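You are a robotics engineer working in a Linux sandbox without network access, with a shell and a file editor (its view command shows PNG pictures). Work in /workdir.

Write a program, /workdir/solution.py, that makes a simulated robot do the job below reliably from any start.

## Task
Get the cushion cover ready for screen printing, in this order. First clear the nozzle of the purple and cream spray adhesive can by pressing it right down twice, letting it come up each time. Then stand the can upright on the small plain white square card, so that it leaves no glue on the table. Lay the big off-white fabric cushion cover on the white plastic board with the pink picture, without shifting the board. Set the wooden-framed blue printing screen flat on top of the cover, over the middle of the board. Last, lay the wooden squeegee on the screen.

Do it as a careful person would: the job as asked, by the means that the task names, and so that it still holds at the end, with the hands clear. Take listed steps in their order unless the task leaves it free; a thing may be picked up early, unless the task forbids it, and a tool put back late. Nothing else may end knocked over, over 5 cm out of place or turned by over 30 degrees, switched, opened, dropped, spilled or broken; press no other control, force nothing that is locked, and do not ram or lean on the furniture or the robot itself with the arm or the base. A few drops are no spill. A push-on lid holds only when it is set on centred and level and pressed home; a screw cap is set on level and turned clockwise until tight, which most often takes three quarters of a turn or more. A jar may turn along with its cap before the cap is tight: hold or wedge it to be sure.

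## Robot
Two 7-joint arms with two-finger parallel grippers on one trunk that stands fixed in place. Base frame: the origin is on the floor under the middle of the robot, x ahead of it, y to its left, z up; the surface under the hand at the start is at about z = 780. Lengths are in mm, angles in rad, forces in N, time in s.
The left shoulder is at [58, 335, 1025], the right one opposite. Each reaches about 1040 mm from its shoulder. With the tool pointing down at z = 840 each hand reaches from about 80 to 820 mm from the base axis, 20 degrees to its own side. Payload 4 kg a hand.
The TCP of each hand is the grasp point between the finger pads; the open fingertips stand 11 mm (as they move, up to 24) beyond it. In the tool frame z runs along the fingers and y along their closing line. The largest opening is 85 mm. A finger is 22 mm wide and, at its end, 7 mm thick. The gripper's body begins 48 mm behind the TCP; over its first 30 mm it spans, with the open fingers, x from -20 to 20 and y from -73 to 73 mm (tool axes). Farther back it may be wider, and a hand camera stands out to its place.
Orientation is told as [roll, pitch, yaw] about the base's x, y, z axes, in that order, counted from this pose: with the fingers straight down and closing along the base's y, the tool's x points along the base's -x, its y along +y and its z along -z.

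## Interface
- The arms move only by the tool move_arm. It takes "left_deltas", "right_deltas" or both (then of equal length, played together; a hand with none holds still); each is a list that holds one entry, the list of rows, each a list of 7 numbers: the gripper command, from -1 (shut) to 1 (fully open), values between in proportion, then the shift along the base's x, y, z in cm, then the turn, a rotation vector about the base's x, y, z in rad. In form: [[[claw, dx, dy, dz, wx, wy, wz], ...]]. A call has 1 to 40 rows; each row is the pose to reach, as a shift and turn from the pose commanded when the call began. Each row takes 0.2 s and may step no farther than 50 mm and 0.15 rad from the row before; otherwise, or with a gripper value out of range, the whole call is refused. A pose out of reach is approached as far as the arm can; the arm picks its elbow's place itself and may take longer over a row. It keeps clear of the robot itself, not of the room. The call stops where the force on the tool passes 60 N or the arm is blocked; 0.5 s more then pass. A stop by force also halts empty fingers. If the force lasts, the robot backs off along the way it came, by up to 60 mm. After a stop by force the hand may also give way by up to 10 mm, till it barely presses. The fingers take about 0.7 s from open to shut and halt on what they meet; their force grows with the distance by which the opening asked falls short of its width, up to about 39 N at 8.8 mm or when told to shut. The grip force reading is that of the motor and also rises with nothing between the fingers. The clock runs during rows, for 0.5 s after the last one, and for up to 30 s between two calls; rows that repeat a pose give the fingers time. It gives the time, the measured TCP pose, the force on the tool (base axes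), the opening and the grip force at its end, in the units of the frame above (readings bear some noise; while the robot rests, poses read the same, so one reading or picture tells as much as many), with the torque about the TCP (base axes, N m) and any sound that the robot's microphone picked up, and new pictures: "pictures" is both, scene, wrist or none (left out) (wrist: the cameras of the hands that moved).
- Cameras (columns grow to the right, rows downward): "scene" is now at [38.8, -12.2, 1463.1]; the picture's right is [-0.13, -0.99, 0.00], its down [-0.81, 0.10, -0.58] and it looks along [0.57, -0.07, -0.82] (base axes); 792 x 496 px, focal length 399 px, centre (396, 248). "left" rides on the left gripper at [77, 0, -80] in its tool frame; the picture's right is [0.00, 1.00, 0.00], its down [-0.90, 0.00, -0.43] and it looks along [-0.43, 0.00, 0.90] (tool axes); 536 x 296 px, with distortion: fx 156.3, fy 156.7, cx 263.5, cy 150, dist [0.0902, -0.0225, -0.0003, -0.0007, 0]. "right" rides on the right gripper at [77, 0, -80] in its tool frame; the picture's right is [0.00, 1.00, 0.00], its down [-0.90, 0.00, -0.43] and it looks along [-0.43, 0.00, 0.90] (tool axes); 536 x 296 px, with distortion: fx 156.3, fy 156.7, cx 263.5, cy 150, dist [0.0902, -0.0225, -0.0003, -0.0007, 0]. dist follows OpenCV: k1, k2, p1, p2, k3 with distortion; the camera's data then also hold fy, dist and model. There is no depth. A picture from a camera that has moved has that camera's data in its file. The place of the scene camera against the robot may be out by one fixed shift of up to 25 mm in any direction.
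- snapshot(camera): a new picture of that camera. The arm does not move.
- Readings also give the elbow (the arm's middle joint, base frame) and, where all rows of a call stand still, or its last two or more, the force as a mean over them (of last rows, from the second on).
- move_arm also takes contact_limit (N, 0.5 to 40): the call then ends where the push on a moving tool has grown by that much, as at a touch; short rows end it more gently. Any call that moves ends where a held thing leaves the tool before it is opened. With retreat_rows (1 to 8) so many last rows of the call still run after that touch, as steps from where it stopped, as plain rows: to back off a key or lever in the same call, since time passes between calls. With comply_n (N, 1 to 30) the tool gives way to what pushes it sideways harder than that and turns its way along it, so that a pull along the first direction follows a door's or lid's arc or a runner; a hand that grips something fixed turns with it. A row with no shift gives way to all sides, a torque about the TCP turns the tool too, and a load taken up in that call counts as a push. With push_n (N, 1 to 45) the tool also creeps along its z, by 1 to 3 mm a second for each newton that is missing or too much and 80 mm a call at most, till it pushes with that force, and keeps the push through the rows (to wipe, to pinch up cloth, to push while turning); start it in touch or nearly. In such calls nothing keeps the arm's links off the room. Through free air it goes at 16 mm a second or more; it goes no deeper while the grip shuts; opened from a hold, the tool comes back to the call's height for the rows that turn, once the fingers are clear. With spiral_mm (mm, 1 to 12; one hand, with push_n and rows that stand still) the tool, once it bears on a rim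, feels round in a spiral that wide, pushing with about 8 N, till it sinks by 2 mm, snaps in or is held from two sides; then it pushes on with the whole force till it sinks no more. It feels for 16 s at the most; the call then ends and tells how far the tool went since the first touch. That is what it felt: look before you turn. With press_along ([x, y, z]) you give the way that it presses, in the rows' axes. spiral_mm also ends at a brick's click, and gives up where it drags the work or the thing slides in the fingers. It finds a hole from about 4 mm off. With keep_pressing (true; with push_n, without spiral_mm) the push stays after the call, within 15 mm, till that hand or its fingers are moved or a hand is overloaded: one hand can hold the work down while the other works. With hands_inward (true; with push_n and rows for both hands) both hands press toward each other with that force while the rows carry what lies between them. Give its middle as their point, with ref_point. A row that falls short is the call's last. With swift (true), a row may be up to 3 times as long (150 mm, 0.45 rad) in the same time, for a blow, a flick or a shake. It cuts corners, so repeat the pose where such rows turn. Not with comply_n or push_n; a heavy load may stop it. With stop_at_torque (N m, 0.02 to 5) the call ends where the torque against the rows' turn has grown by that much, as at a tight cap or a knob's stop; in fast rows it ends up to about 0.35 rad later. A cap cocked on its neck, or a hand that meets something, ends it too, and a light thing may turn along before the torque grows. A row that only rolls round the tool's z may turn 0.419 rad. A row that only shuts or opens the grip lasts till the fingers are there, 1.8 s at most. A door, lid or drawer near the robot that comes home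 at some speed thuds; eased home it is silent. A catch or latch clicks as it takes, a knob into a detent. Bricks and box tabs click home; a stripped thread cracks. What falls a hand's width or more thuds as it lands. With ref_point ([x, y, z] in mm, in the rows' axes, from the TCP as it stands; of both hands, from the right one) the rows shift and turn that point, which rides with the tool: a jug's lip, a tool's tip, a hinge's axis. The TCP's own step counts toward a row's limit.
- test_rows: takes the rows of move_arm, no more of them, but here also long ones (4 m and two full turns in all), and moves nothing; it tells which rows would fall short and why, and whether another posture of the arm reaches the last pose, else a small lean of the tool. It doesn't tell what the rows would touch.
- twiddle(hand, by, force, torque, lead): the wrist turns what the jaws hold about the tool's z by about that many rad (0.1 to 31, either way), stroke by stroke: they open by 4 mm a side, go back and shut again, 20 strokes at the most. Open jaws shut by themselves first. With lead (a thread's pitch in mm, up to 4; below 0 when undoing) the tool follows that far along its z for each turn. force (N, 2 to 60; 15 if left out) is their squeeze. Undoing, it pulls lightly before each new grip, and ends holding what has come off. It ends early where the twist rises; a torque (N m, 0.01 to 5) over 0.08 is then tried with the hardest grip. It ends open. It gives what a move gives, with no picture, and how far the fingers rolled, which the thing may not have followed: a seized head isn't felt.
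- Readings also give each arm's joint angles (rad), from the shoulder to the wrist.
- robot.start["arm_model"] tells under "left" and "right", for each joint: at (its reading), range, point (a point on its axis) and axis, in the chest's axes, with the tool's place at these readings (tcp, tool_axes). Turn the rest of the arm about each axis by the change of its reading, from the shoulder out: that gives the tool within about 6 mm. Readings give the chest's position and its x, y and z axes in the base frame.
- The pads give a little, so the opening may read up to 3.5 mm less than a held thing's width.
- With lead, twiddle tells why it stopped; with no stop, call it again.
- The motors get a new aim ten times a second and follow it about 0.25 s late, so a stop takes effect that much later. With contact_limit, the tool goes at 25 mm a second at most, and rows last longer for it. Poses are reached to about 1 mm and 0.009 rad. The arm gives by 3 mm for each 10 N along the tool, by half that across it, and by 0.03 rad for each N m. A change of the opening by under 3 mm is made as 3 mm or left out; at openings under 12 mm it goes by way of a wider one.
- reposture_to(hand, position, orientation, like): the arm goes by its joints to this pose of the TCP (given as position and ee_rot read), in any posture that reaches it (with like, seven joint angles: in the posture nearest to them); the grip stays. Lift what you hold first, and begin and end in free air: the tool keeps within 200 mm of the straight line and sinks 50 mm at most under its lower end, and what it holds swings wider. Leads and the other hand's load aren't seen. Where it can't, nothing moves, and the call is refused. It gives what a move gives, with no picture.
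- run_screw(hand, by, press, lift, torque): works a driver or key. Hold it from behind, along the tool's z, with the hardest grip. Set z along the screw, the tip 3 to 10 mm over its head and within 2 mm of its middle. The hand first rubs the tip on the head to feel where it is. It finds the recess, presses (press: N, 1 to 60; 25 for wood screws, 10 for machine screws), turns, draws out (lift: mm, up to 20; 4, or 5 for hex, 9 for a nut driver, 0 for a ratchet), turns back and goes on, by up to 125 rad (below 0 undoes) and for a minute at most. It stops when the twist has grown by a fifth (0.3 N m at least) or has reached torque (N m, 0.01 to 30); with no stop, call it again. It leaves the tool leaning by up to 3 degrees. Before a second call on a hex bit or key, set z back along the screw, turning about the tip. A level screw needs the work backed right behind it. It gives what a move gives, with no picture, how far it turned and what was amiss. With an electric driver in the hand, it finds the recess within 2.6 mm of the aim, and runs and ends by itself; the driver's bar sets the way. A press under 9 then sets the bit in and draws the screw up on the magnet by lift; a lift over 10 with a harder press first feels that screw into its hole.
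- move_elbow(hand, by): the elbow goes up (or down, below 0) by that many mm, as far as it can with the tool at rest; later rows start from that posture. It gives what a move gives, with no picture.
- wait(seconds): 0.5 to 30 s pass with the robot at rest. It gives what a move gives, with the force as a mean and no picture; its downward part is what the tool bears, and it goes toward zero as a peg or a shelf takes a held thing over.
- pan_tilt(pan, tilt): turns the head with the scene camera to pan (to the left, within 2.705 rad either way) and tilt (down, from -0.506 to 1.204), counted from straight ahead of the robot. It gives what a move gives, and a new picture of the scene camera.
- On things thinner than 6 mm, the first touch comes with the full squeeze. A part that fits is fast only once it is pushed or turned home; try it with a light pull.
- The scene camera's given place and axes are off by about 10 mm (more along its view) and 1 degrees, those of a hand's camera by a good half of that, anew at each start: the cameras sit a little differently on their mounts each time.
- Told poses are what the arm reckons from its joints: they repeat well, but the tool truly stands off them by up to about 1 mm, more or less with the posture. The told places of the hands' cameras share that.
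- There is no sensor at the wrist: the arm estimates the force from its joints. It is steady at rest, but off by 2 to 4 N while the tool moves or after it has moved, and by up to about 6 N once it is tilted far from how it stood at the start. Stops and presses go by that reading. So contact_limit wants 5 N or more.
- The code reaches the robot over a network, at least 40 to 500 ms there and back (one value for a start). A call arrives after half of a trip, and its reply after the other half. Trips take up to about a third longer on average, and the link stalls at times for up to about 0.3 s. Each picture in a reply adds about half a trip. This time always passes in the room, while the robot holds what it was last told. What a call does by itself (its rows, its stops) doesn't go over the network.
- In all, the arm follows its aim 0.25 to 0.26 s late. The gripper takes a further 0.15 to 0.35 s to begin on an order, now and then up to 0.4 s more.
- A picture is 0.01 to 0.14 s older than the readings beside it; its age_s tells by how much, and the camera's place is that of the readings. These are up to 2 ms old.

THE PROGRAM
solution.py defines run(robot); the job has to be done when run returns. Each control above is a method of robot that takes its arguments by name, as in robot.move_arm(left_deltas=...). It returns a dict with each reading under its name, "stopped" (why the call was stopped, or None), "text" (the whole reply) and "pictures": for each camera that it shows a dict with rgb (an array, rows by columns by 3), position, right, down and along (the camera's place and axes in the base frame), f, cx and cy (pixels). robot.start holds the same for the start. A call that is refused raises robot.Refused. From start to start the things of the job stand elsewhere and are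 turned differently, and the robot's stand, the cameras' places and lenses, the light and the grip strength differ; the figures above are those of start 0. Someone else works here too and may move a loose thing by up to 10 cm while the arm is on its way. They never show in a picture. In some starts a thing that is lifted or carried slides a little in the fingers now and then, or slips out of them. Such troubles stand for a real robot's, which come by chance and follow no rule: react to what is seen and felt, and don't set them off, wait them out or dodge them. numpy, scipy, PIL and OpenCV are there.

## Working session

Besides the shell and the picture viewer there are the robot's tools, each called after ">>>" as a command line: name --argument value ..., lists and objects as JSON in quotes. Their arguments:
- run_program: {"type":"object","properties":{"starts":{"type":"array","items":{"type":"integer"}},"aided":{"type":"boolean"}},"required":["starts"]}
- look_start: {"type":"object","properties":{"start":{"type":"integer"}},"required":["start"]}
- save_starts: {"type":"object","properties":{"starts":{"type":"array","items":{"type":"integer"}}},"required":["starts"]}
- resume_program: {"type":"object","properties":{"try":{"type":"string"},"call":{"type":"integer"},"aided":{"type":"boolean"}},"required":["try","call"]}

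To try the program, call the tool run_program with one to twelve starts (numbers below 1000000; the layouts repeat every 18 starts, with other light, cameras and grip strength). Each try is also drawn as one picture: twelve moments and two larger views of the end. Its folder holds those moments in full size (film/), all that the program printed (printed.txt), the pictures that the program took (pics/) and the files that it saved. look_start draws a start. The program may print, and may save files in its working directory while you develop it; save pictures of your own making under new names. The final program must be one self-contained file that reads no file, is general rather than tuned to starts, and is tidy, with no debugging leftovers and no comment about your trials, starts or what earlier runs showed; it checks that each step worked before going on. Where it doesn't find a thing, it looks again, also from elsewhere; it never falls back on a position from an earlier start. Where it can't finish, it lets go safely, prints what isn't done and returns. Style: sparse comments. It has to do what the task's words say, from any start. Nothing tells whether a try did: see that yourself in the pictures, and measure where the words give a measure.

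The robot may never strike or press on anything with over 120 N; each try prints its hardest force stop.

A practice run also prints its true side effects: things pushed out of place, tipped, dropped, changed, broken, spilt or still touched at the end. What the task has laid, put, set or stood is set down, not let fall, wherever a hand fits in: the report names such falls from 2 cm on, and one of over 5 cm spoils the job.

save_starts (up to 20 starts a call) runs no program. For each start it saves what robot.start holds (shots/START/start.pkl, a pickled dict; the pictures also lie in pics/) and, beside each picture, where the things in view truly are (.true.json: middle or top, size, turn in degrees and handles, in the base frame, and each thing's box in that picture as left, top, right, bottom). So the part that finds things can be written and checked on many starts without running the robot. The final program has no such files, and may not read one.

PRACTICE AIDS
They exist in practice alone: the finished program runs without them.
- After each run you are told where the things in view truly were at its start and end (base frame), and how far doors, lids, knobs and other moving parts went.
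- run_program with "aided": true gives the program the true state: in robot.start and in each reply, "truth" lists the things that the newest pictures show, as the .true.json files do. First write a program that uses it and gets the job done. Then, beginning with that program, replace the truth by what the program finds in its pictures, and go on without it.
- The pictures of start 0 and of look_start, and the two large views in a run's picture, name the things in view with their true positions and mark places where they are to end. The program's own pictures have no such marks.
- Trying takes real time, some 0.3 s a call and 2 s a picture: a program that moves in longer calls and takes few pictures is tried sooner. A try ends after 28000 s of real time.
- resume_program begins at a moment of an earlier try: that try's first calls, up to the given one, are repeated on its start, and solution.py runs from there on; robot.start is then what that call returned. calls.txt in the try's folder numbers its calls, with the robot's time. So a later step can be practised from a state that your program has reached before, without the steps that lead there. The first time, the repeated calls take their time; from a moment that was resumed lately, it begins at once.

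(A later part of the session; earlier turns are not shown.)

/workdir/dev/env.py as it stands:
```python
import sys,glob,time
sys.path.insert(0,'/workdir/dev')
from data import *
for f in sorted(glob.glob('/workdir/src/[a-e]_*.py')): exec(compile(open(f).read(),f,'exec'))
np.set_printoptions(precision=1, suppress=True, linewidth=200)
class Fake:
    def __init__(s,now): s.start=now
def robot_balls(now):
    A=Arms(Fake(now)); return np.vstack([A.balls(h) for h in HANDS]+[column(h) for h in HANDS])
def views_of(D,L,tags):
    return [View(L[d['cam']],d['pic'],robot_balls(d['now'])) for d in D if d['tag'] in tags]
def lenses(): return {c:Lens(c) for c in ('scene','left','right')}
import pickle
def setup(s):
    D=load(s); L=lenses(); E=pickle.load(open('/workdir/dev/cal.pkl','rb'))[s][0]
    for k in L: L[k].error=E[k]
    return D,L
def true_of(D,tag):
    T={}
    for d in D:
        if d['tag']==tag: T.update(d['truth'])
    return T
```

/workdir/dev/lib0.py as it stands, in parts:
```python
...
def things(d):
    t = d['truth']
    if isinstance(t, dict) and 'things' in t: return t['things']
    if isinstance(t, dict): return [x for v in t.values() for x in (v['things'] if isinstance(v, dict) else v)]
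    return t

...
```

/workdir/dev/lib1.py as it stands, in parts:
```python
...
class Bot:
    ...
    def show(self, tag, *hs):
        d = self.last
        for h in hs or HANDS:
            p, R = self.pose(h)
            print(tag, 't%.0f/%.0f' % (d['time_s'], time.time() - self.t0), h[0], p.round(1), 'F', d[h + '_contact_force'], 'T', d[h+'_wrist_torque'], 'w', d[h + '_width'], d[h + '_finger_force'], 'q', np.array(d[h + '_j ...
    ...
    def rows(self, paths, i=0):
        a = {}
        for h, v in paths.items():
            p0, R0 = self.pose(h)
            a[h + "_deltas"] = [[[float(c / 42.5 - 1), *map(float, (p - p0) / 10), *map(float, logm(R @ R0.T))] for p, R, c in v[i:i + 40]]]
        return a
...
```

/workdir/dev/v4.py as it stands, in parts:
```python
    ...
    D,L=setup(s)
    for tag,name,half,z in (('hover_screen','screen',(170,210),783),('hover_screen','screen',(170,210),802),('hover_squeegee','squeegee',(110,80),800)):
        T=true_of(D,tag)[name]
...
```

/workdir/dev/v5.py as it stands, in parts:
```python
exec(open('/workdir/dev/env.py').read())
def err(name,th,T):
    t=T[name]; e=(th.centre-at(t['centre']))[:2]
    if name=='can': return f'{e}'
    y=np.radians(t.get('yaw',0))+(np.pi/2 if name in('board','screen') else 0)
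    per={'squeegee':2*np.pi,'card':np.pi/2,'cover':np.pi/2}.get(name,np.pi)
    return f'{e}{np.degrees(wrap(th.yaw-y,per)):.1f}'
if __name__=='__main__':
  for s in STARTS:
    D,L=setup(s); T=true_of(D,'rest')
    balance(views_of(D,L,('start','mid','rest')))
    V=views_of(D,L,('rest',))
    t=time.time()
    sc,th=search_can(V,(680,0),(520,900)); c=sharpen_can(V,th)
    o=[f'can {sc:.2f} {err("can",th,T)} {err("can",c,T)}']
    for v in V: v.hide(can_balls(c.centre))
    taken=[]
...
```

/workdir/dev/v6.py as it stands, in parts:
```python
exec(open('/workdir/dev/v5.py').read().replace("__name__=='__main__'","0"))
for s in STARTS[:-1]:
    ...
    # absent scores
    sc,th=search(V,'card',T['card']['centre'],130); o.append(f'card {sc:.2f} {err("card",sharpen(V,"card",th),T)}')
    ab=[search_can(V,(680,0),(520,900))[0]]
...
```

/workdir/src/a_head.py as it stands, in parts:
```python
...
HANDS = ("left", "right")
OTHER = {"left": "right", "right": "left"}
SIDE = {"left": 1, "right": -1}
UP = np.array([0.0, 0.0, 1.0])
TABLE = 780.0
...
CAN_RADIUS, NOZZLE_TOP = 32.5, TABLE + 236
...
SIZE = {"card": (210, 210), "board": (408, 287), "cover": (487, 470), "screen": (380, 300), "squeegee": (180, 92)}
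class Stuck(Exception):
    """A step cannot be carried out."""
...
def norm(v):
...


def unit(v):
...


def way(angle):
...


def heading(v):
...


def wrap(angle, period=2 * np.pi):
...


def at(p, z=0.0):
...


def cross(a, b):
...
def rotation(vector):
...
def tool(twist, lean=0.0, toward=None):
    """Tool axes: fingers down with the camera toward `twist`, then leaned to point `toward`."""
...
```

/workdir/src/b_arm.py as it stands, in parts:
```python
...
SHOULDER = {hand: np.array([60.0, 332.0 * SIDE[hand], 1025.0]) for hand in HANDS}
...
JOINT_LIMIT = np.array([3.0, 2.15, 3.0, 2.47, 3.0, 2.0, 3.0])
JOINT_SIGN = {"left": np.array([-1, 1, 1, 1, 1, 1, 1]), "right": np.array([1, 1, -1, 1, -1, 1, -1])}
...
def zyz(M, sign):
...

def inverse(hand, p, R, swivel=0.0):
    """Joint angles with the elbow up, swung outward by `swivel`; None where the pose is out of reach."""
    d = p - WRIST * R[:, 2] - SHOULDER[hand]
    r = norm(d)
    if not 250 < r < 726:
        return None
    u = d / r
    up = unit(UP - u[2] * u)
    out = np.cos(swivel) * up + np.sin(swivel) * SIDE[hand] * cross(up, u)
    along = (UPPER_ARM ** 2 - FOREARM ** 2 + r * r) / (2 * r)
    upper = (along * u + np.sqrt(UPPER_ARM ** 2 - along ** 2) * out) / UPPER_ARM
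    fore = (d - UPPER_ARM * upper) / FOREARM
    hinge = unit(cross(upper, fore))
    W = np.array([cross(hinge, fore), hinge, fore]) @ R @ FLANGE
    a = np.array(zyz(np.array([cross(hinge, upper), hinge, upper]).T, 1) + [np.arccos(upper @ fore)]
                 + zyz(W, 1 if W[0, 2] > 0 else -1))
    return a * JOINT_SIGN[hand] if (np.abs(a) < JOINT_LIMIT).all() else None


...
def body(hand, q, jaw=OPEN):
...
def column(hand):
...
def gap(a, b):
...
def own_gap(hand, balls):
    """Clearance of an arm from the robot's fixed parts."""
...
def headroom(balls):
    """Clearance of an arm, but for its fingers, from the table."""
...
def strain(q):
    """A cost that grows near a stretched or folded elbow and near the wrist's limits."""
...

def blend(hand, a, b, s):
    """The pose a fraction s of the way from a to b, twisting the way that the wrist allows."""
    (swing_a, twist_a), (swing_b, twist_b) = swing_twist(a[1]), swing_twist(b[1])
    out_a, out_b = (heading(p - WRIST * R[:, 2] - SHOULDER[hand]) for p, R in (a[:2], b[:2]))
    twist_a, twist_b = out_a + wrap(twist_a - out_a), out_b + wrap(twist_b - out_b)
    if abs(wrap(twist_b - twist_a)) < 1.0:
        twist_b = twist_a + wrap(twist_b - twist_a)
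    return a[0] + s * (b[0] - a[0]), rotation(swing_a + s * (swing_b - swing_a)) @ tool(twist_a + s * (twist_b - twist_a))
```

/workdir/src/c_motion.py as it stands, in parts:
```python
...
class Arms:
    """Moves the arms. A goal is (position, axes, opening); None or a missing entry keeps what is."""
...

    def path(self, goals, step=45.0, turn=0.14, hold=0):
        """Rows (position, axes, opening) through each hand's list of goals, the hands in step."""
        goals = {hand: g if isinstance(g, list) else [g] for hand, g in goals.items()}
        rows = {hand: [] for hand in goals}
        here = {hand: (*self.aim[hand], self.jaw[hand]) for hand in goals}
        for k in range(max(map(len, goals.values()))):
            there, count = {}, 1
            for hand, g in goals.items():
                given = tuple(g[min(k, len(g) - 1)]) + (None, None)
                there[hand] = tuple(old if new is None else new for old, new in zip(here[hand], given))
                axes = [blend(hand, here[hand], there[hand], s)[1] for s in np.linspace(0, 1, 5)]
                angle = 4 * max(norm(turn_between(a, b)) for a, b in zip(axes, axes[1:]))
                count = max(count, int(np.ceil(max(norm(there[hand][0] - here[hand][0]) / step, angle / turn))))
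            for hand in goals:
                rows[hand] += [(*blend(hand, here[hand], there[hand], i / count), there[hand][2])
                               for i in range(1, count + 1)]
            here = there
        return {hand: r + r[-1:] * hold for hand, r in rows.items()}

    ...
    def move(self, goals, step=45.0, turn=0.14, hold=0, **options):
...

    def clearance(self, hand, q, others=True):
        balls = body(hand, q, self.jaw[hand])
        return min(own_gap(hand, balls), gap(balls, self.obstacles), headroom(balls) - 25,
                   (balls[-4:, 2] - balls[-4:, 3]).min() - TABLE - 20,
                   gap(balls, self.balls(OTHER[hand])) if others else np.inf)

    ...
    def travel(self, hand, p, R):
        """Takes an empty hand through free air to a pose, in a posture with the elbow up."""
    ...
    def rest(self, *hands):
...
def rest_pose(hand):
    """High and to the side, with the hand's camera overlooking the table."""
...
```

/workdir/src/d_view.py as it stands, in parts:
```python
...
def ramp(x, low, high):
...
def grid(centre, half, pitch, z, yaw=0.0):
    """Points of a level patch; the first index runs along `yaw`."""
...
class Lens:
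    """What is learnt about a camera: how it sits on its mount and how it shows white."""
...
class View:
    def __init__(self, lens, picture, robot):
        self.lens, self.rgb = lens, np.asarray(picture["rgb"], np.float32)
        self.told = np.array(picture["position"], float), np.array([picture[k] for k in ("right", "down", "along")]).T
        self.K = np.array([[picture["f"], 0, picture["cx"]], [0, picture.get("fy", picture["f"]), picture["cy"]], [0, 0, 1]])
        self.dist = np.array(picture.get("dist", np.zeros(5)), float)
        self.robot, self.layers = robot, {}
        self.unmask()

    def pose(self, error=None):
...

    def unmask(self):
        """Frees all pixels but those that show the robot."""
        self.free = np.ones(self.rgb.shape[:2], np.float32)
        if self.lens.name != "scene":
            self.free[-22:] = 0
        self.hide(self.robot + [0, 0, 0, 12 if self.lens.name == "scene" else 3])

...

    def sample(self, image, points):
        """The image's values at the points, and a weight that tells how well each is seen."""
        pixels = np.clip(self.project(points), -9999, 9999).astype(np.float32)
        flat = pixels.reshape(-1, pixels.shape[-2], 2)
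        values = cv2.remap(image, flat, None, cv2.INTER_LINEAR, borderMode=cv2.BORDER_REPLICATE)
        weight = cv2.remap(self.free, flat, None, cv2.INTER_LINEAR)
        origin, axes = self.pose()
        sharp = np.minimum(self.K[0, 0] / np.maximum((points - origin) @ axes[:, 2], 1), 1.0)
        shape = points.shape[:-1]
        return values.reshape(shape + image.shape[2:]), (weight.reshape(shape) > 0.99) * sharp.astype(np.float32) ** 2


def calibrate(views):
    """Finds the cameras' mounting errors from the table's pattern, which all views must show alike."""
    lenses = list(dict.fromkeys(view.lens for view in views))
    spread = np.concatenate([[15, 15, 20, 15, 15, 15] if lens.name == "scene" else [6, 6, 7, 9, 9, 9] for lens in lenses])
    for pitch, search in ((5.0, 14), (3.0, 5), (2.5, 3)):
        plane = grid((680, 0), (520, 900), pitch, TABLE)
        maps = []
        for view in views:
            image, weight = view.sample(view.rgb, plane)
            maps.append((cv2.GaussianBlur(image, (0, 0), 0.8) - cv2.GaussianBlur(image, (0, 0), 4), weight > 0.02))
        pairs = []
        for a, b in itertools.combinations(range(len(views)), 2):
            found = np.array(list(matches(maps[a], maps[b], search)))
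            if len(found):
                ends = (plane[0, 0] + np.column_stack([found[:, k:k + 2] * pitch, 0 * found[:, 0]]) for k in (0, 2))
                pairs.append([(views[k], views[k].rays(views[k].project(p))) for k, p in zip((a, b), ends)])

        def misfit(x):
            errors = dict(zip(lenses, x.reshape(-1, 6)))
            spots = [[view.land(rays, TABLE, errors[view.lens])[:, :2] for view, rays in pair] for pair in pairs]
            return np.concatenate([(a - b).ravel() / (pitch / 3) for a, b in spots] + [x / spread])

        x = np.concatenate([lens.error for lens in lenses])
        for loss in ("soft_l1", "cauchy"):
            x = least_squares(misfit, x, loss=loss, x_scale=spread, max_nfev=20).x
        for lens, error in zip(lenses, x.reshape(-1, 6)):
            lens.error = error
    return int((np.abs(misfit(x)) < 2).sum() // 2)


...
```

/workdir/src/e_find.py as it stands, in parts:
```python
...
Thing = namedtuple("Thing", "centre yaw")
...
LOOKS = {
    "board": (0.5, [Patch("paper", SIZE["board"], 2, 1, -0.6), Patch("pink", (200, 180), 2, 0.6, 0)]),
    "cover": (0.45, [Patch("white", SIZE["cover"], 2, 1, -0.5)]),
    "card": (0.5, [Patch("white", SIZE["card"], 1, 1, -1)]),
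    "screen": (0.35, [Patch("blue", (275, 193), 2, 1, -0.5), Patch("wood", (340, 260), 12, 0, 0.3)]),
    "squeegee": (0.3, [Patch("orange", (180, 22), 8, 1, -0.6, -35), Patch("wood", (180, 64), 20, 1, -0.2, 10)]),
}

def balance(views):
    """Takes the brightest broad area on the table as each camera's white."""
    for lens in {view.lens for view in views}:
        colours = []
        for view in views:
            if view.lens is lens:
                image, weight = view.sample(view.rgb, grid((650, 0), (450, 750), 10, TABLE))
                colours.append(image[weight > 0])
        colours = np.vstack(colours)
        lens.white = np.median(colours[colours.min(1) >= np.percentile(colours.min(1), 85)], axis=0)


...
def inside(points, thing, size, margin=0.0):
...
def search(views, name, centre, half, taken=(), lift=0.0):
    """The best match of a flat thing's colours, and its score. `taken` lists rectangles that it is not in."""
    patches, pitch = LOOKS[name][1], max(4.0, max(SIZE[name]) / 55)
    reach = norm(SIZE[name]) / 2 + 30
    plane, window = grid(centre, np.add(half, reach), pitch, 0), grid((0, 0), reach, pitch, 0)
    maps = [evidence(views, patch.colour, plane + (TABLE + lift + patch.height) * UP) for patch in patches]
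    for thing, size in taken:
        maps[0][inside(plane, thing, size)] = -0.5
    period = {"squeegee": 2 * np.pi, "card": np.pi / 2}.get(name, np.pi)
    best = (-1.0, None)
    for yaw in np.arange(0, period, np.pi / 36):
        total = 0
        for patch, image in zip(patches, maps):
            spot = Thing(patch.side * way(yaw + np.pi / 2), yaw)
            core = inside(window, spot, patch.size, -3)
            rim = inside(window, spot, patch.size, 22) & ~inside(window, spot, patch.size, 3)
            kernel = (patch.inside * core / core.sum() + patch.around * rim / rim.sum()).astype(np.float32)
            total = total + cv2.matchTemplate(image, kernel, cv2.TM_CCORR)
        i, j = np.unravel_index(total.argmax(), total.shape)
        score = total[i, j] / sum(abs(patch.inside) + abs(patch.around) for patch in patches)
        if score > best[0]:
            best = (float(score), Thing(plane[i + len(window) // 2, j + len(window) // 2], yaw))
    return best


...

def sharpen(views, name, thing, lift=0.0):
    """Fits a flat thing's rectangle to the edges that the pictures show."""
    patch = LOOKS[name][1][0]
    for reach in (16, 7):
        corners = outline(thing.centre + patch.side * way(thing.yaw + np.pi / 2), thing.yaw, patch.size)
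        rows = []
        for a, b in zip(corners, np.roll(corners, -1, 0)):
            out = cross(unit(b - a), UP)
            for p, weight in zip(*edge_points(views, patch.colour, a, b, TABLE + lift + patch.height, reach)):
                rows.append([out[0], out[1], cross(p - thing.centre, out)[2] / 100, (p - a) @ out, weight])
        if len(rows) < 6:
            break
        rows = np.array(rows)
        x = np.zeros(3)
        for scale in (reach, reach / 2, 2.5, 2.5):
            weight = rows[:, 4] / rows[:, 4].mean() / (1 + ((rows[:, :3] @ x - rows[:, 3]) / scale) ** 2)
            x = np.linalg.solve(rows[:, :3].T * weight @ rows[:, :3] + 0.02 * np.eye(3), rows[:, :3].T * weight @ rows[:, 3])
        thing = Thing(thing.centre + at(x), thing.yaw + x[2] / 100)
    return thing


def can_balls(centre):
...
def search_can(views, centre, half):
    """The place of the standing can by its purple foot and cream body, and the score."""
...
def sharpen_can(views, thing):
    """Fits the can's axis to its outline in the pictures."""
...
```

```bash
cd /workdir && python - <<'E'
s=open('src/b_arm.py').read()
s=s.replace('''def inverse(hand, p, R, swivel=0.0):''','''def inverse(hand, p, R, swivel=0.0, like=None):''')
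s=s.replace('''    a = np.array(zyz(np.array([cross(hinge, upper), hinge, upper]).T, 1) + [np.arccos(upper @ fore)]
                 + zyz(W, 1 if W[0, 2] > 0 else -1))
    return a * JOINT_SIGN[hand] if (np.abs(a) < JOINT_LIMIT).all() else None
''','''    roll = 0.0 if like is None else like[4] * JOINT_SIGN[hand][4]
    a = np.array(zyz(np.array([cross(hinge, upper), hinge, upper]).T, 1) + [np.arccos(upper @ fore)]
                 + zyz(W, 1 if W[:, 2] @ way(roll) > 0 else -1))
    return a * JOINT_SIGN[hand] if (np.abs(a) < JOINT_LIMIT).all() else None
''')
s=s.replace('''def blend(hand, a, b, s):''','''def effort(hand, poses, jaw, obstacles, reach=990.0):
    """The cost of following these poses (infinite if it cannot be done), and the arm's spheres at each."""
    worst, q, bodies = 0.0, None, []
    for p, R in poses:
        last, q = q, inverse(hand, p, R, like=q)
        if q is None:
            return np.inf, []
        bodies.append(body(hand, q, jaw))
        room = min(own_gap(hand, bodies[-1]), gap(bodies[-1], obstacles), headroom(bodies[-1]) + 25)
        if room < 12:
            return np.inf, []
        whirl = 0.0 if last is None else max(0.0, abs(q[4] - last[4]) - 0.5)
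        worst = max(worst, strain(q) + whirl + max(0.0, 45 - room) / 20 + max(0.0, norm(at(p - SHOULDER[hand])) - reach) / 10)
    return worst, bodies


def blend(hand, a, b, s):''')
open('src/b_arm.py','w').write(s)

s=open('src/d_view.py').read()
a=s.index('    def unmask(self):'); b=s.index('    def sample(self')
s=s[:a]+'''    def mask(self, balls=()):
        """Marks the pixels that show the robot or these spheres as of no use."""
        balls = np.vstack([self.robot + [0, 0, 0, 12 if self.lens.name == "scene" else 3], np.reshape(balls, (-1, 4))])
        (h, w), (origin, axes) = self.rgb.shape[:2], self.pose()
        rays = self.rays(np.mgrid[2:w:4, 2:h:4].T)
        rays = rays / np.linalg.norm(rays, axis=1, keepdims=True) @ axes.T
        far = np.linalg.norm(balls[:, :3] - origin, axis=1)
        seen = (far > balls[:, 3] + 30) | (np.arange(len(balls)) >= len(self.robot))
        depth = rays @ (balls[seen, :3] - origin).T
        hit = ((depth > 0) & (far[seen] ** 2 - depth ** 2 < balls[seen, 3] ** 2)).any(1)
        hit = cv2.dilate(hit.reshape(h // 4, w // 4).astype(np.float32), np.ones((3, 3)))
        self.free = 1 - cv2.resize(hit, (w, h), interpolation=cv2.INTER_NEAREST)
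        if self.lens.name != "scene":
            self.free[-22:] = 0

'''+s[b:]
s=s.replace("self.unmask()","self.mask()")
s=s.replace('''        maps = []
        for view in views:
            image, weight = view.sample(view.rgb, plane)
            maps.append((cv2.GaussianBlur(image, (0, 0), 0.8) - cv2.GaussianBlur(image, (0, 0), 4), weight > 0.02))
''','''        maps = [pattern(view, plane) for view in views]
''')
s=s.replace('''def calibrate(views):''','''def pattern(view, plane):
    """The fine detail that a view shows on a plane, and where it sees that plane."""
    image, weight = view.sample(view.rgb, plane)
    return cv2.GaussianBlur(image, (0, 0), 0.9) - cv2.GaussianBlur(image, (0, 0), 3.5), weight > 0.015


def bare_table(views, plane):
    """From 0 to 1: how well the views agree that each point of the plane is bare table."""
    def mean(x):
        return cv2.GaussianBlur(x.sum(2), (0, 0), 3)

    total = count = 0
    for (a, seen_a), (b, seen_b) in itertools.combinations([pattern(view, plane) for view in views], 2):
        total = total + mean(a * b) / np.sqrt((mean(a * a) + 10) * (mean(b * b) + 10)) * (seen_a & seen_b)
        count = count + (seen_a & seen_b)
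    return np.where(count > 0, ramp(total / np.maximum(count, 1), 0.3, 0.55), 0.6)


def likeness(a, points_a, b, points_b):
    """Correlation of what two views show at these points."""
    (u, seen_u), (v, seen_v) = a.sample(a.rgb, points_a), b.sample(b.rgb, points_b)
    seen = (seen_u > 0) & (seen_v > 0)
    if seen.sum() < 50:
        return 0.0
    u, v = u[seen] - u[seen].mean(0), v[seen] - v[seen].mean(0)
    return float((u * v).sum() / (norm(u) * norm(v) + 1e-6))


def calibrate(views):''')
open('src/d_view.py','w').write(s)

s=open('src/e_find.py').read()
s=s.replace('''def sharpen(views, name, thing, lift=0.0):
    """Fits a flat thing's rectangle to the edges that the pictures show."""
    patch = LOOKS[name][1][0]
    for reach in (16, 7):''','''def sharpen(views, name, thing, lift=0.0, near=None):
    """Fits a flat thing's rectangle to the edges that the pictures show, or to those near a point."""
    patch = LOOKS[name][1][0]
    for reach in (16, 7) if near is None else (30, 14, 7):''')
s=s.replace('''                rows.append([out[0], out[1], cross(p - thing.centre, out)[2] / 100, (p - a) @ out, weight])
''','''                if near is None or norm(p - near) < 150:
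                    rows.append([out[0], out[1], cross(p - thing.centre, out)[2] / 100, (p - a) @ out, weight])
''')
s=s.replace('''    period = {"squeegee": 2 * np.pi, "card": np.pi / 2}.get(name, np.pi)
    best = (-1.0, None)
    for yaw in np.arange(0, period, np.pi / 36):''','''    best = (-1.0, None)
    for yaw in np.arange(0, SYMMETRY[name], np.pi / 36):''')
s=s.replace('''def balance(views):''','''SYMMETRY = {"board": np.pi, "cover": np.pi, "card": np.pi / 2, "screen": np.pi, "squeegee": 2 * np.pi}


def balance(views):''').replace('''}


SYMMETRY''','''}
SYMMETRY''')
s+='''

def can_skin(centre, facing, foot):
    """Points on the side of the can's upper part that is turned against `facing`."""
    heights = np.arange(150, 236, 1.5)
    radii = np.interp(heights, (183, 200, 213, 219, 236), (CAN_RADIUS, 25, 14, 6, 6))
    around = np.array([way(facing + np.pi + a) for a in np.linspace(-0.7, 0.7, 15)])
    return at(centre, foot) + heights[:, None, None] * UP + radii[:, None, None] * around
'''
open('src/e_find.py','w').write(s)

s=open('src/c_motion.py').read()
s=s.replace('''    def path(self, goals''','''    def whole(self):
        return np.vstack([self.balls(hand) for hand in HANDS] + [column(hand) for hand in HANDS])

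    def path(self, goals''')
s=s.replace('''    def clearance(self, hand, q, others=True):''','''    def lower(self, hand, z):
        """Sets what the hand holds down, the TCP going to height z at the most; False if it bears earlier."""
        for limit in (8, 12, 16):
            before = self.pose(hand)[0][2]
            self.move({hand: (at(self.aim[hand][0], z),)}, step=5, contact_limit=limit)
            now = self.pose(hand)[0][2]
            if now < z + 7 or before - now < 2:
                break
        return now < z + 7

    def clearance(self, hand, q):''')
s=s.replace('''                   (balls[-4:, 2] - balls[-4:, 3]).min() - TABLE - 20,
                   gap(balls, self.balls(OTHER[hand])) if others else np.inf)''','''                   (balls[-4:, 2] - balls[-4:, 3]).min() - TABLE - 20, gap(balls, self.balls(OTHER[hand])))''')
s+='''

def resting(hand):
    return body(hand, inverse(hand, *rest_pose(hand)))
'''
open('src/c_motion.py','w').write(s)
E
cat > src/f_eyes.py <<'E'

class Eyes:
    """Keeps track of where the things are."""

    WHOLE_TABLE = ((680, 0), (480, 850))
    LOOKOUTS = (((520, 330, 1100), -1.3, 0.2), ((700, 230, 1200), 0.0, 0.45), ((480, 560, 1150), 0.9, 0.3))

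    def __init__(self, arms):
        self.arms = arms
        self.lenses = {name: Lens(name) for name in ("scene", *HANDS)}
        self.things, self.views = {}, []
        self.plane = grid((650, 0), (600, 1150), 5, TABLE)
        self.bare = None

    def __getitem__(self, name):
        return self.things[name]

    def view(self, camera):
        return View(self.lenses[camera], self.arms.robot.snapshot(camera=camera)["pictures"][camera], self.arms.whole())

    def look(self):
        self.views = [self.view(camera) for camera in self.lenses]

    def look_from(self, lookout):
        (x, y, z), twist, lean = lookout
        for hand in sorted(HANDS, key=lambda hand: -abs(self.arms.pose(hand)[0][1])):
            self.arms.travel(hand, np.array([x, y * SIDE[hand], z], float), tool(twist * SIDE[hand], lean))
        views = [self.view(hand) for hand in HANDS]
        self.arms.rest()
        return views

    def survey(self):
        pictures = self.arms.robot.start["pictures"]
        views = [View(self.lenses[hand], pictures[hand], self.arms.whole()) for hand in HANDS if hand in pictures]
        self.arms.now = self.arms.robot.pan_tilt(pan=0.0, tilt=0.9)
        for lookout in self.LOOKOUTS:
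            views += self.look_from(lookout)
            self.look()
            if calibrate(views + self.views) > 250:
                break
        else:
            raise Stuck("the cameras do not agree on the table")
        views += self.views
        for view in views:
            view.mask()
        balance(views)
        self.bare = bare_table(views, self.plane)
        for name in ("can", "board", "cover", "card", "screen", "squeegee"):
            self.find(name)
        for name in SIZE:
            self.bare[inside(at((0, 0)) + self.plane * [1, 1, 0], self[name], SIZE[name], 25)] = 1.0

    def lift(self, name, centre):
        """How far above the table a thing lies at this place."""
        under = {"screen": ("board", "cover"), "squeegee": ("board", "cover", "screen")}.get(name, ())
        return sum(2.5 for other in under if other in self.things and inside(centre, self[other], SIZE[other]))

    def spot(self, name):
        """Seeks a thing in the newest pictures, first near where it was; None if they do not show it."""
        old = self.things.get(name)
        for view in self.views:
            view.mask(can_balls(self["can"].centre) if name != "can" and "can" in self.things else ())
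        for centre, half in ([(old.centre, 150)] if old else []) + [self.WHOLE_TABLE]:
            thing = self.spot_can(centre, half) if name == "can" else self.spot_flat(name, centre, half)
            if thing:
                self.things[name] = thing
                self.arms.obstacles = can_balls(self["can"].centre)
                return thing
        return None

    def spot_can(self, centre, half):
        score, thing = search_can(self.views, centre, half)
        return sharpen_can(self.views, thing) if score > 0.42 else None

    def spot_flat(self, name, centre, half):
        others = {"cover": ("board",), "card": ("board", "cover")}.get(name, ())
        taken = [(self[other], SIZE[other]) for other in others if other in self.things and not (name == "cover" and name in self.things)]
        score, thing = search(self.views, name, centre, half, taken, self.lift(name, at(centre)))
        if score < LOOKS[name][0]:
            return None
        thing = sharpen(self.views, name, thing, self.lift(name, thing.centre))
        yaw = self.things.get(name, thing).yaw
        return Thing(thing.centre, yaw + wrap(thing.yaw - yaw, SYMMETRY[name]))

    def find(self, name):
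        """Like spot, but looks again with the arms away, and then from elsewhere."""
        if self.spot(name):
            return self[name]
        self.arms.rest()
        self.look()
        for lookout in self.LOOKOUTS + (None,):
            if self.spot(name):
                return self[name]
            if lookout:
                self.views = self.look_from(lookout) + [self.view(camera) for camera in self.lenses]
        raise Stuck(f"the {name} is not to be seen")

    def still(self, name, within=12.0):
        """Looks whether a thing still lies where it was."""
        old = self[name]
        self.look()
        new = self.spot(name)
        if new is None:
            self.find(name)
            return False
        return norm(new.centre - old.centre) < within and abs(new.yaw - old.yaw) < 0.08

    def clutter(self, thing, size):
        """The share of a rectangle that is not known to be bare table."""
        cells = np.rint((grid(thing.centre, np.divide(size, 2), 15, TABLE, thing.yaw) - self.plane[0, 0])[..., :2] / 5).astype(int)
        if (cells < 0).any() or (cells >= self.bare.shape).any():
            return 1.0
        return 1 - float(self.bare[cells[..., 0], cells[..., 1]].mean())
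E
sed -i 's/inside(at((0, 0)) + self.plane \* \[1, 1, 0\], self\[name\]/inside(self.plane, self[name]/' src/f_eyes.py
cat > dev/v9.py <<'E'
exec(open('/workdir/dev/v5.py').read().replace("__name__=='__main__'","0"))
for s in STARTS[:-1]:
    D,L=setup(s)
    balance(views_of(D,L,('start','mid','rest')))
    h=[d['cam'] for d in D if d['tag']=='held'][0]
    def get(tag,h):
        d=[d for d in D if d['tag']==tag and d['cam']==h][0]; A=Arms(Fake(d['now'])); return View(L[h],d['pic'],robot_balls(d['now'])),A.pose(h),d['truth']
    v0,(p0,R0),_=get('held',h); o=[]
    for tag in('lifted','carried'):
        v1,(p1,R1),T=get(tag,h)
        ds=np.arange(-4,60,2.)
        sc=[likeness(v0,can_skin(p0,heading(R0[:,2]),780),v1,can_skin(p1,heading(R1[:,2]),780+p1[2]-p0[2]-d)) for d in ds]
        o.append(f'{tag} drop {ds[np.argmax(sc)]} {max(sc):.2f} s0 {sc[2]:.2f} true {p1[2]-p0[2]-(T["can"]["centre"][2]-888.5):.0f}')
    T=true_of(D,'carried'); V=views_of(D,L,('carried',))
    for v in V: v.mask(can_balls(p1)+[0,0,p1[2]-p0[2],0])
    sc,th=search(V,'card',T['card']['centre'],150); o.append(f'card {sc:.2f} {err("card",sharpen(V,"card",th),T)}')
    # screen droop
    v0,(p0,R0),T0=get('hover_screen','left')
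    t=T0['screen']; c=at(t['centre'],782); yaw=np.radians(t['yaw']+90)
    for tag in('lift_screen','carry_screen'):
        v1,(p1,R1),T=get(tag,'left')
        P=grid(c,(150,110),4,782,yaw); g=at(p0,795); ax=cross(UP,unit(at(c-g))); ts=np.arange(-1,14,.5)
        sc=[likeness(v0,P,v1,(P-g)@rotation(ax*np.radians(a)).T+at(p1,795+p1[2]-809)) for a in ts]
        o.append(f'tilt {ts[np.argmax(sc)]} {max(sc):.2f} true {T["screen"]["tilt"]}')
    print(s,' | '.join(o))
E
python dev/v9.py
```

```text
0 lifted drop 0.0 0.97 s0 0.97 true 0 | carried drop 0.0 0.87 s0 0.87 true -0 | card 0.70 [-0.3  1.9]0.2 | tilt 1.5 0.87 true 2 | tilt 1.0 0.87 true 2
2 lifted drop 0.0 0.99 s0 0.99 true 0 | carried drop 0.0 0.90 s0 0.90 true 1 | card 0.70 [-1.  -0.9]0.1 | tilt 8.0 0.88 true 8 | tilt 8.0 0.88 true 7
3 lifted drop 42.0 0.57 s0 -0.17 true 46 | carried drop 38.0 0.30 s0 -0.16 true 46 | card 0.25 [0. 8.]4.0 | tilt 8.5 0.88 true 8 | tilt 8.5 0.85 true 7
4 lifted drop 0.0 0.94 s0 0.94 true -1 | carried drop 0.0 0.81 s0 0.81 true -0 | card 0.76 [-0.5  0.3]-0.5 | tilt 2.0 0.83 true 2 | tilt 3.5 0.84 true 3
7 lifted drop 0.0 0.98 s0 0.98 true 0 | carried drop 0.0 0.82 s0 0.82 true -0 | card 0.71 [-1.   1.6]-0.3 | tilt 8.0 0.89 true 8 | tilt 8.0 0.88 true 7
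10 lifted drop 0.0 0.98 s0 0.98 true -0 | carried drop 0.0 0.68 s0 0.68 true 1 | card 0.68 [-0.4  0.4]-0.7 | tilt 1.5 0.86 true 1 | tilt 1.0 0.86 true 1
12 lifted drop 0.0 0.98 s0 0.98 true 0 | carried drop 0.0 0.93 s0 0.93 true 0 | card 0.68 [-0.4  0.4]0.4 | tilt 2.0 0.81 true 2 | tilt 1.5 0.82 true 1
13 lifted drop 0.0 0.99 s0 0.99 true 0 | carried drop -2.0 0.81 s0 0.68 true -0 | card 0.56 [-1.1 -0.5]0.1 | tilt 1.5 0.90 true 2 | tilt 2.5 0.87 true 2
14 lifted drop 0.0 0.95 s0 0.95 true -0 | carried drop 0.0 0.88 s0 0.88 true -0 | card 0.74 [1.1 0.8]0.3 | tilt 1.0 0.91 true 1 | tilt 3.0 -0.02 true 5
```

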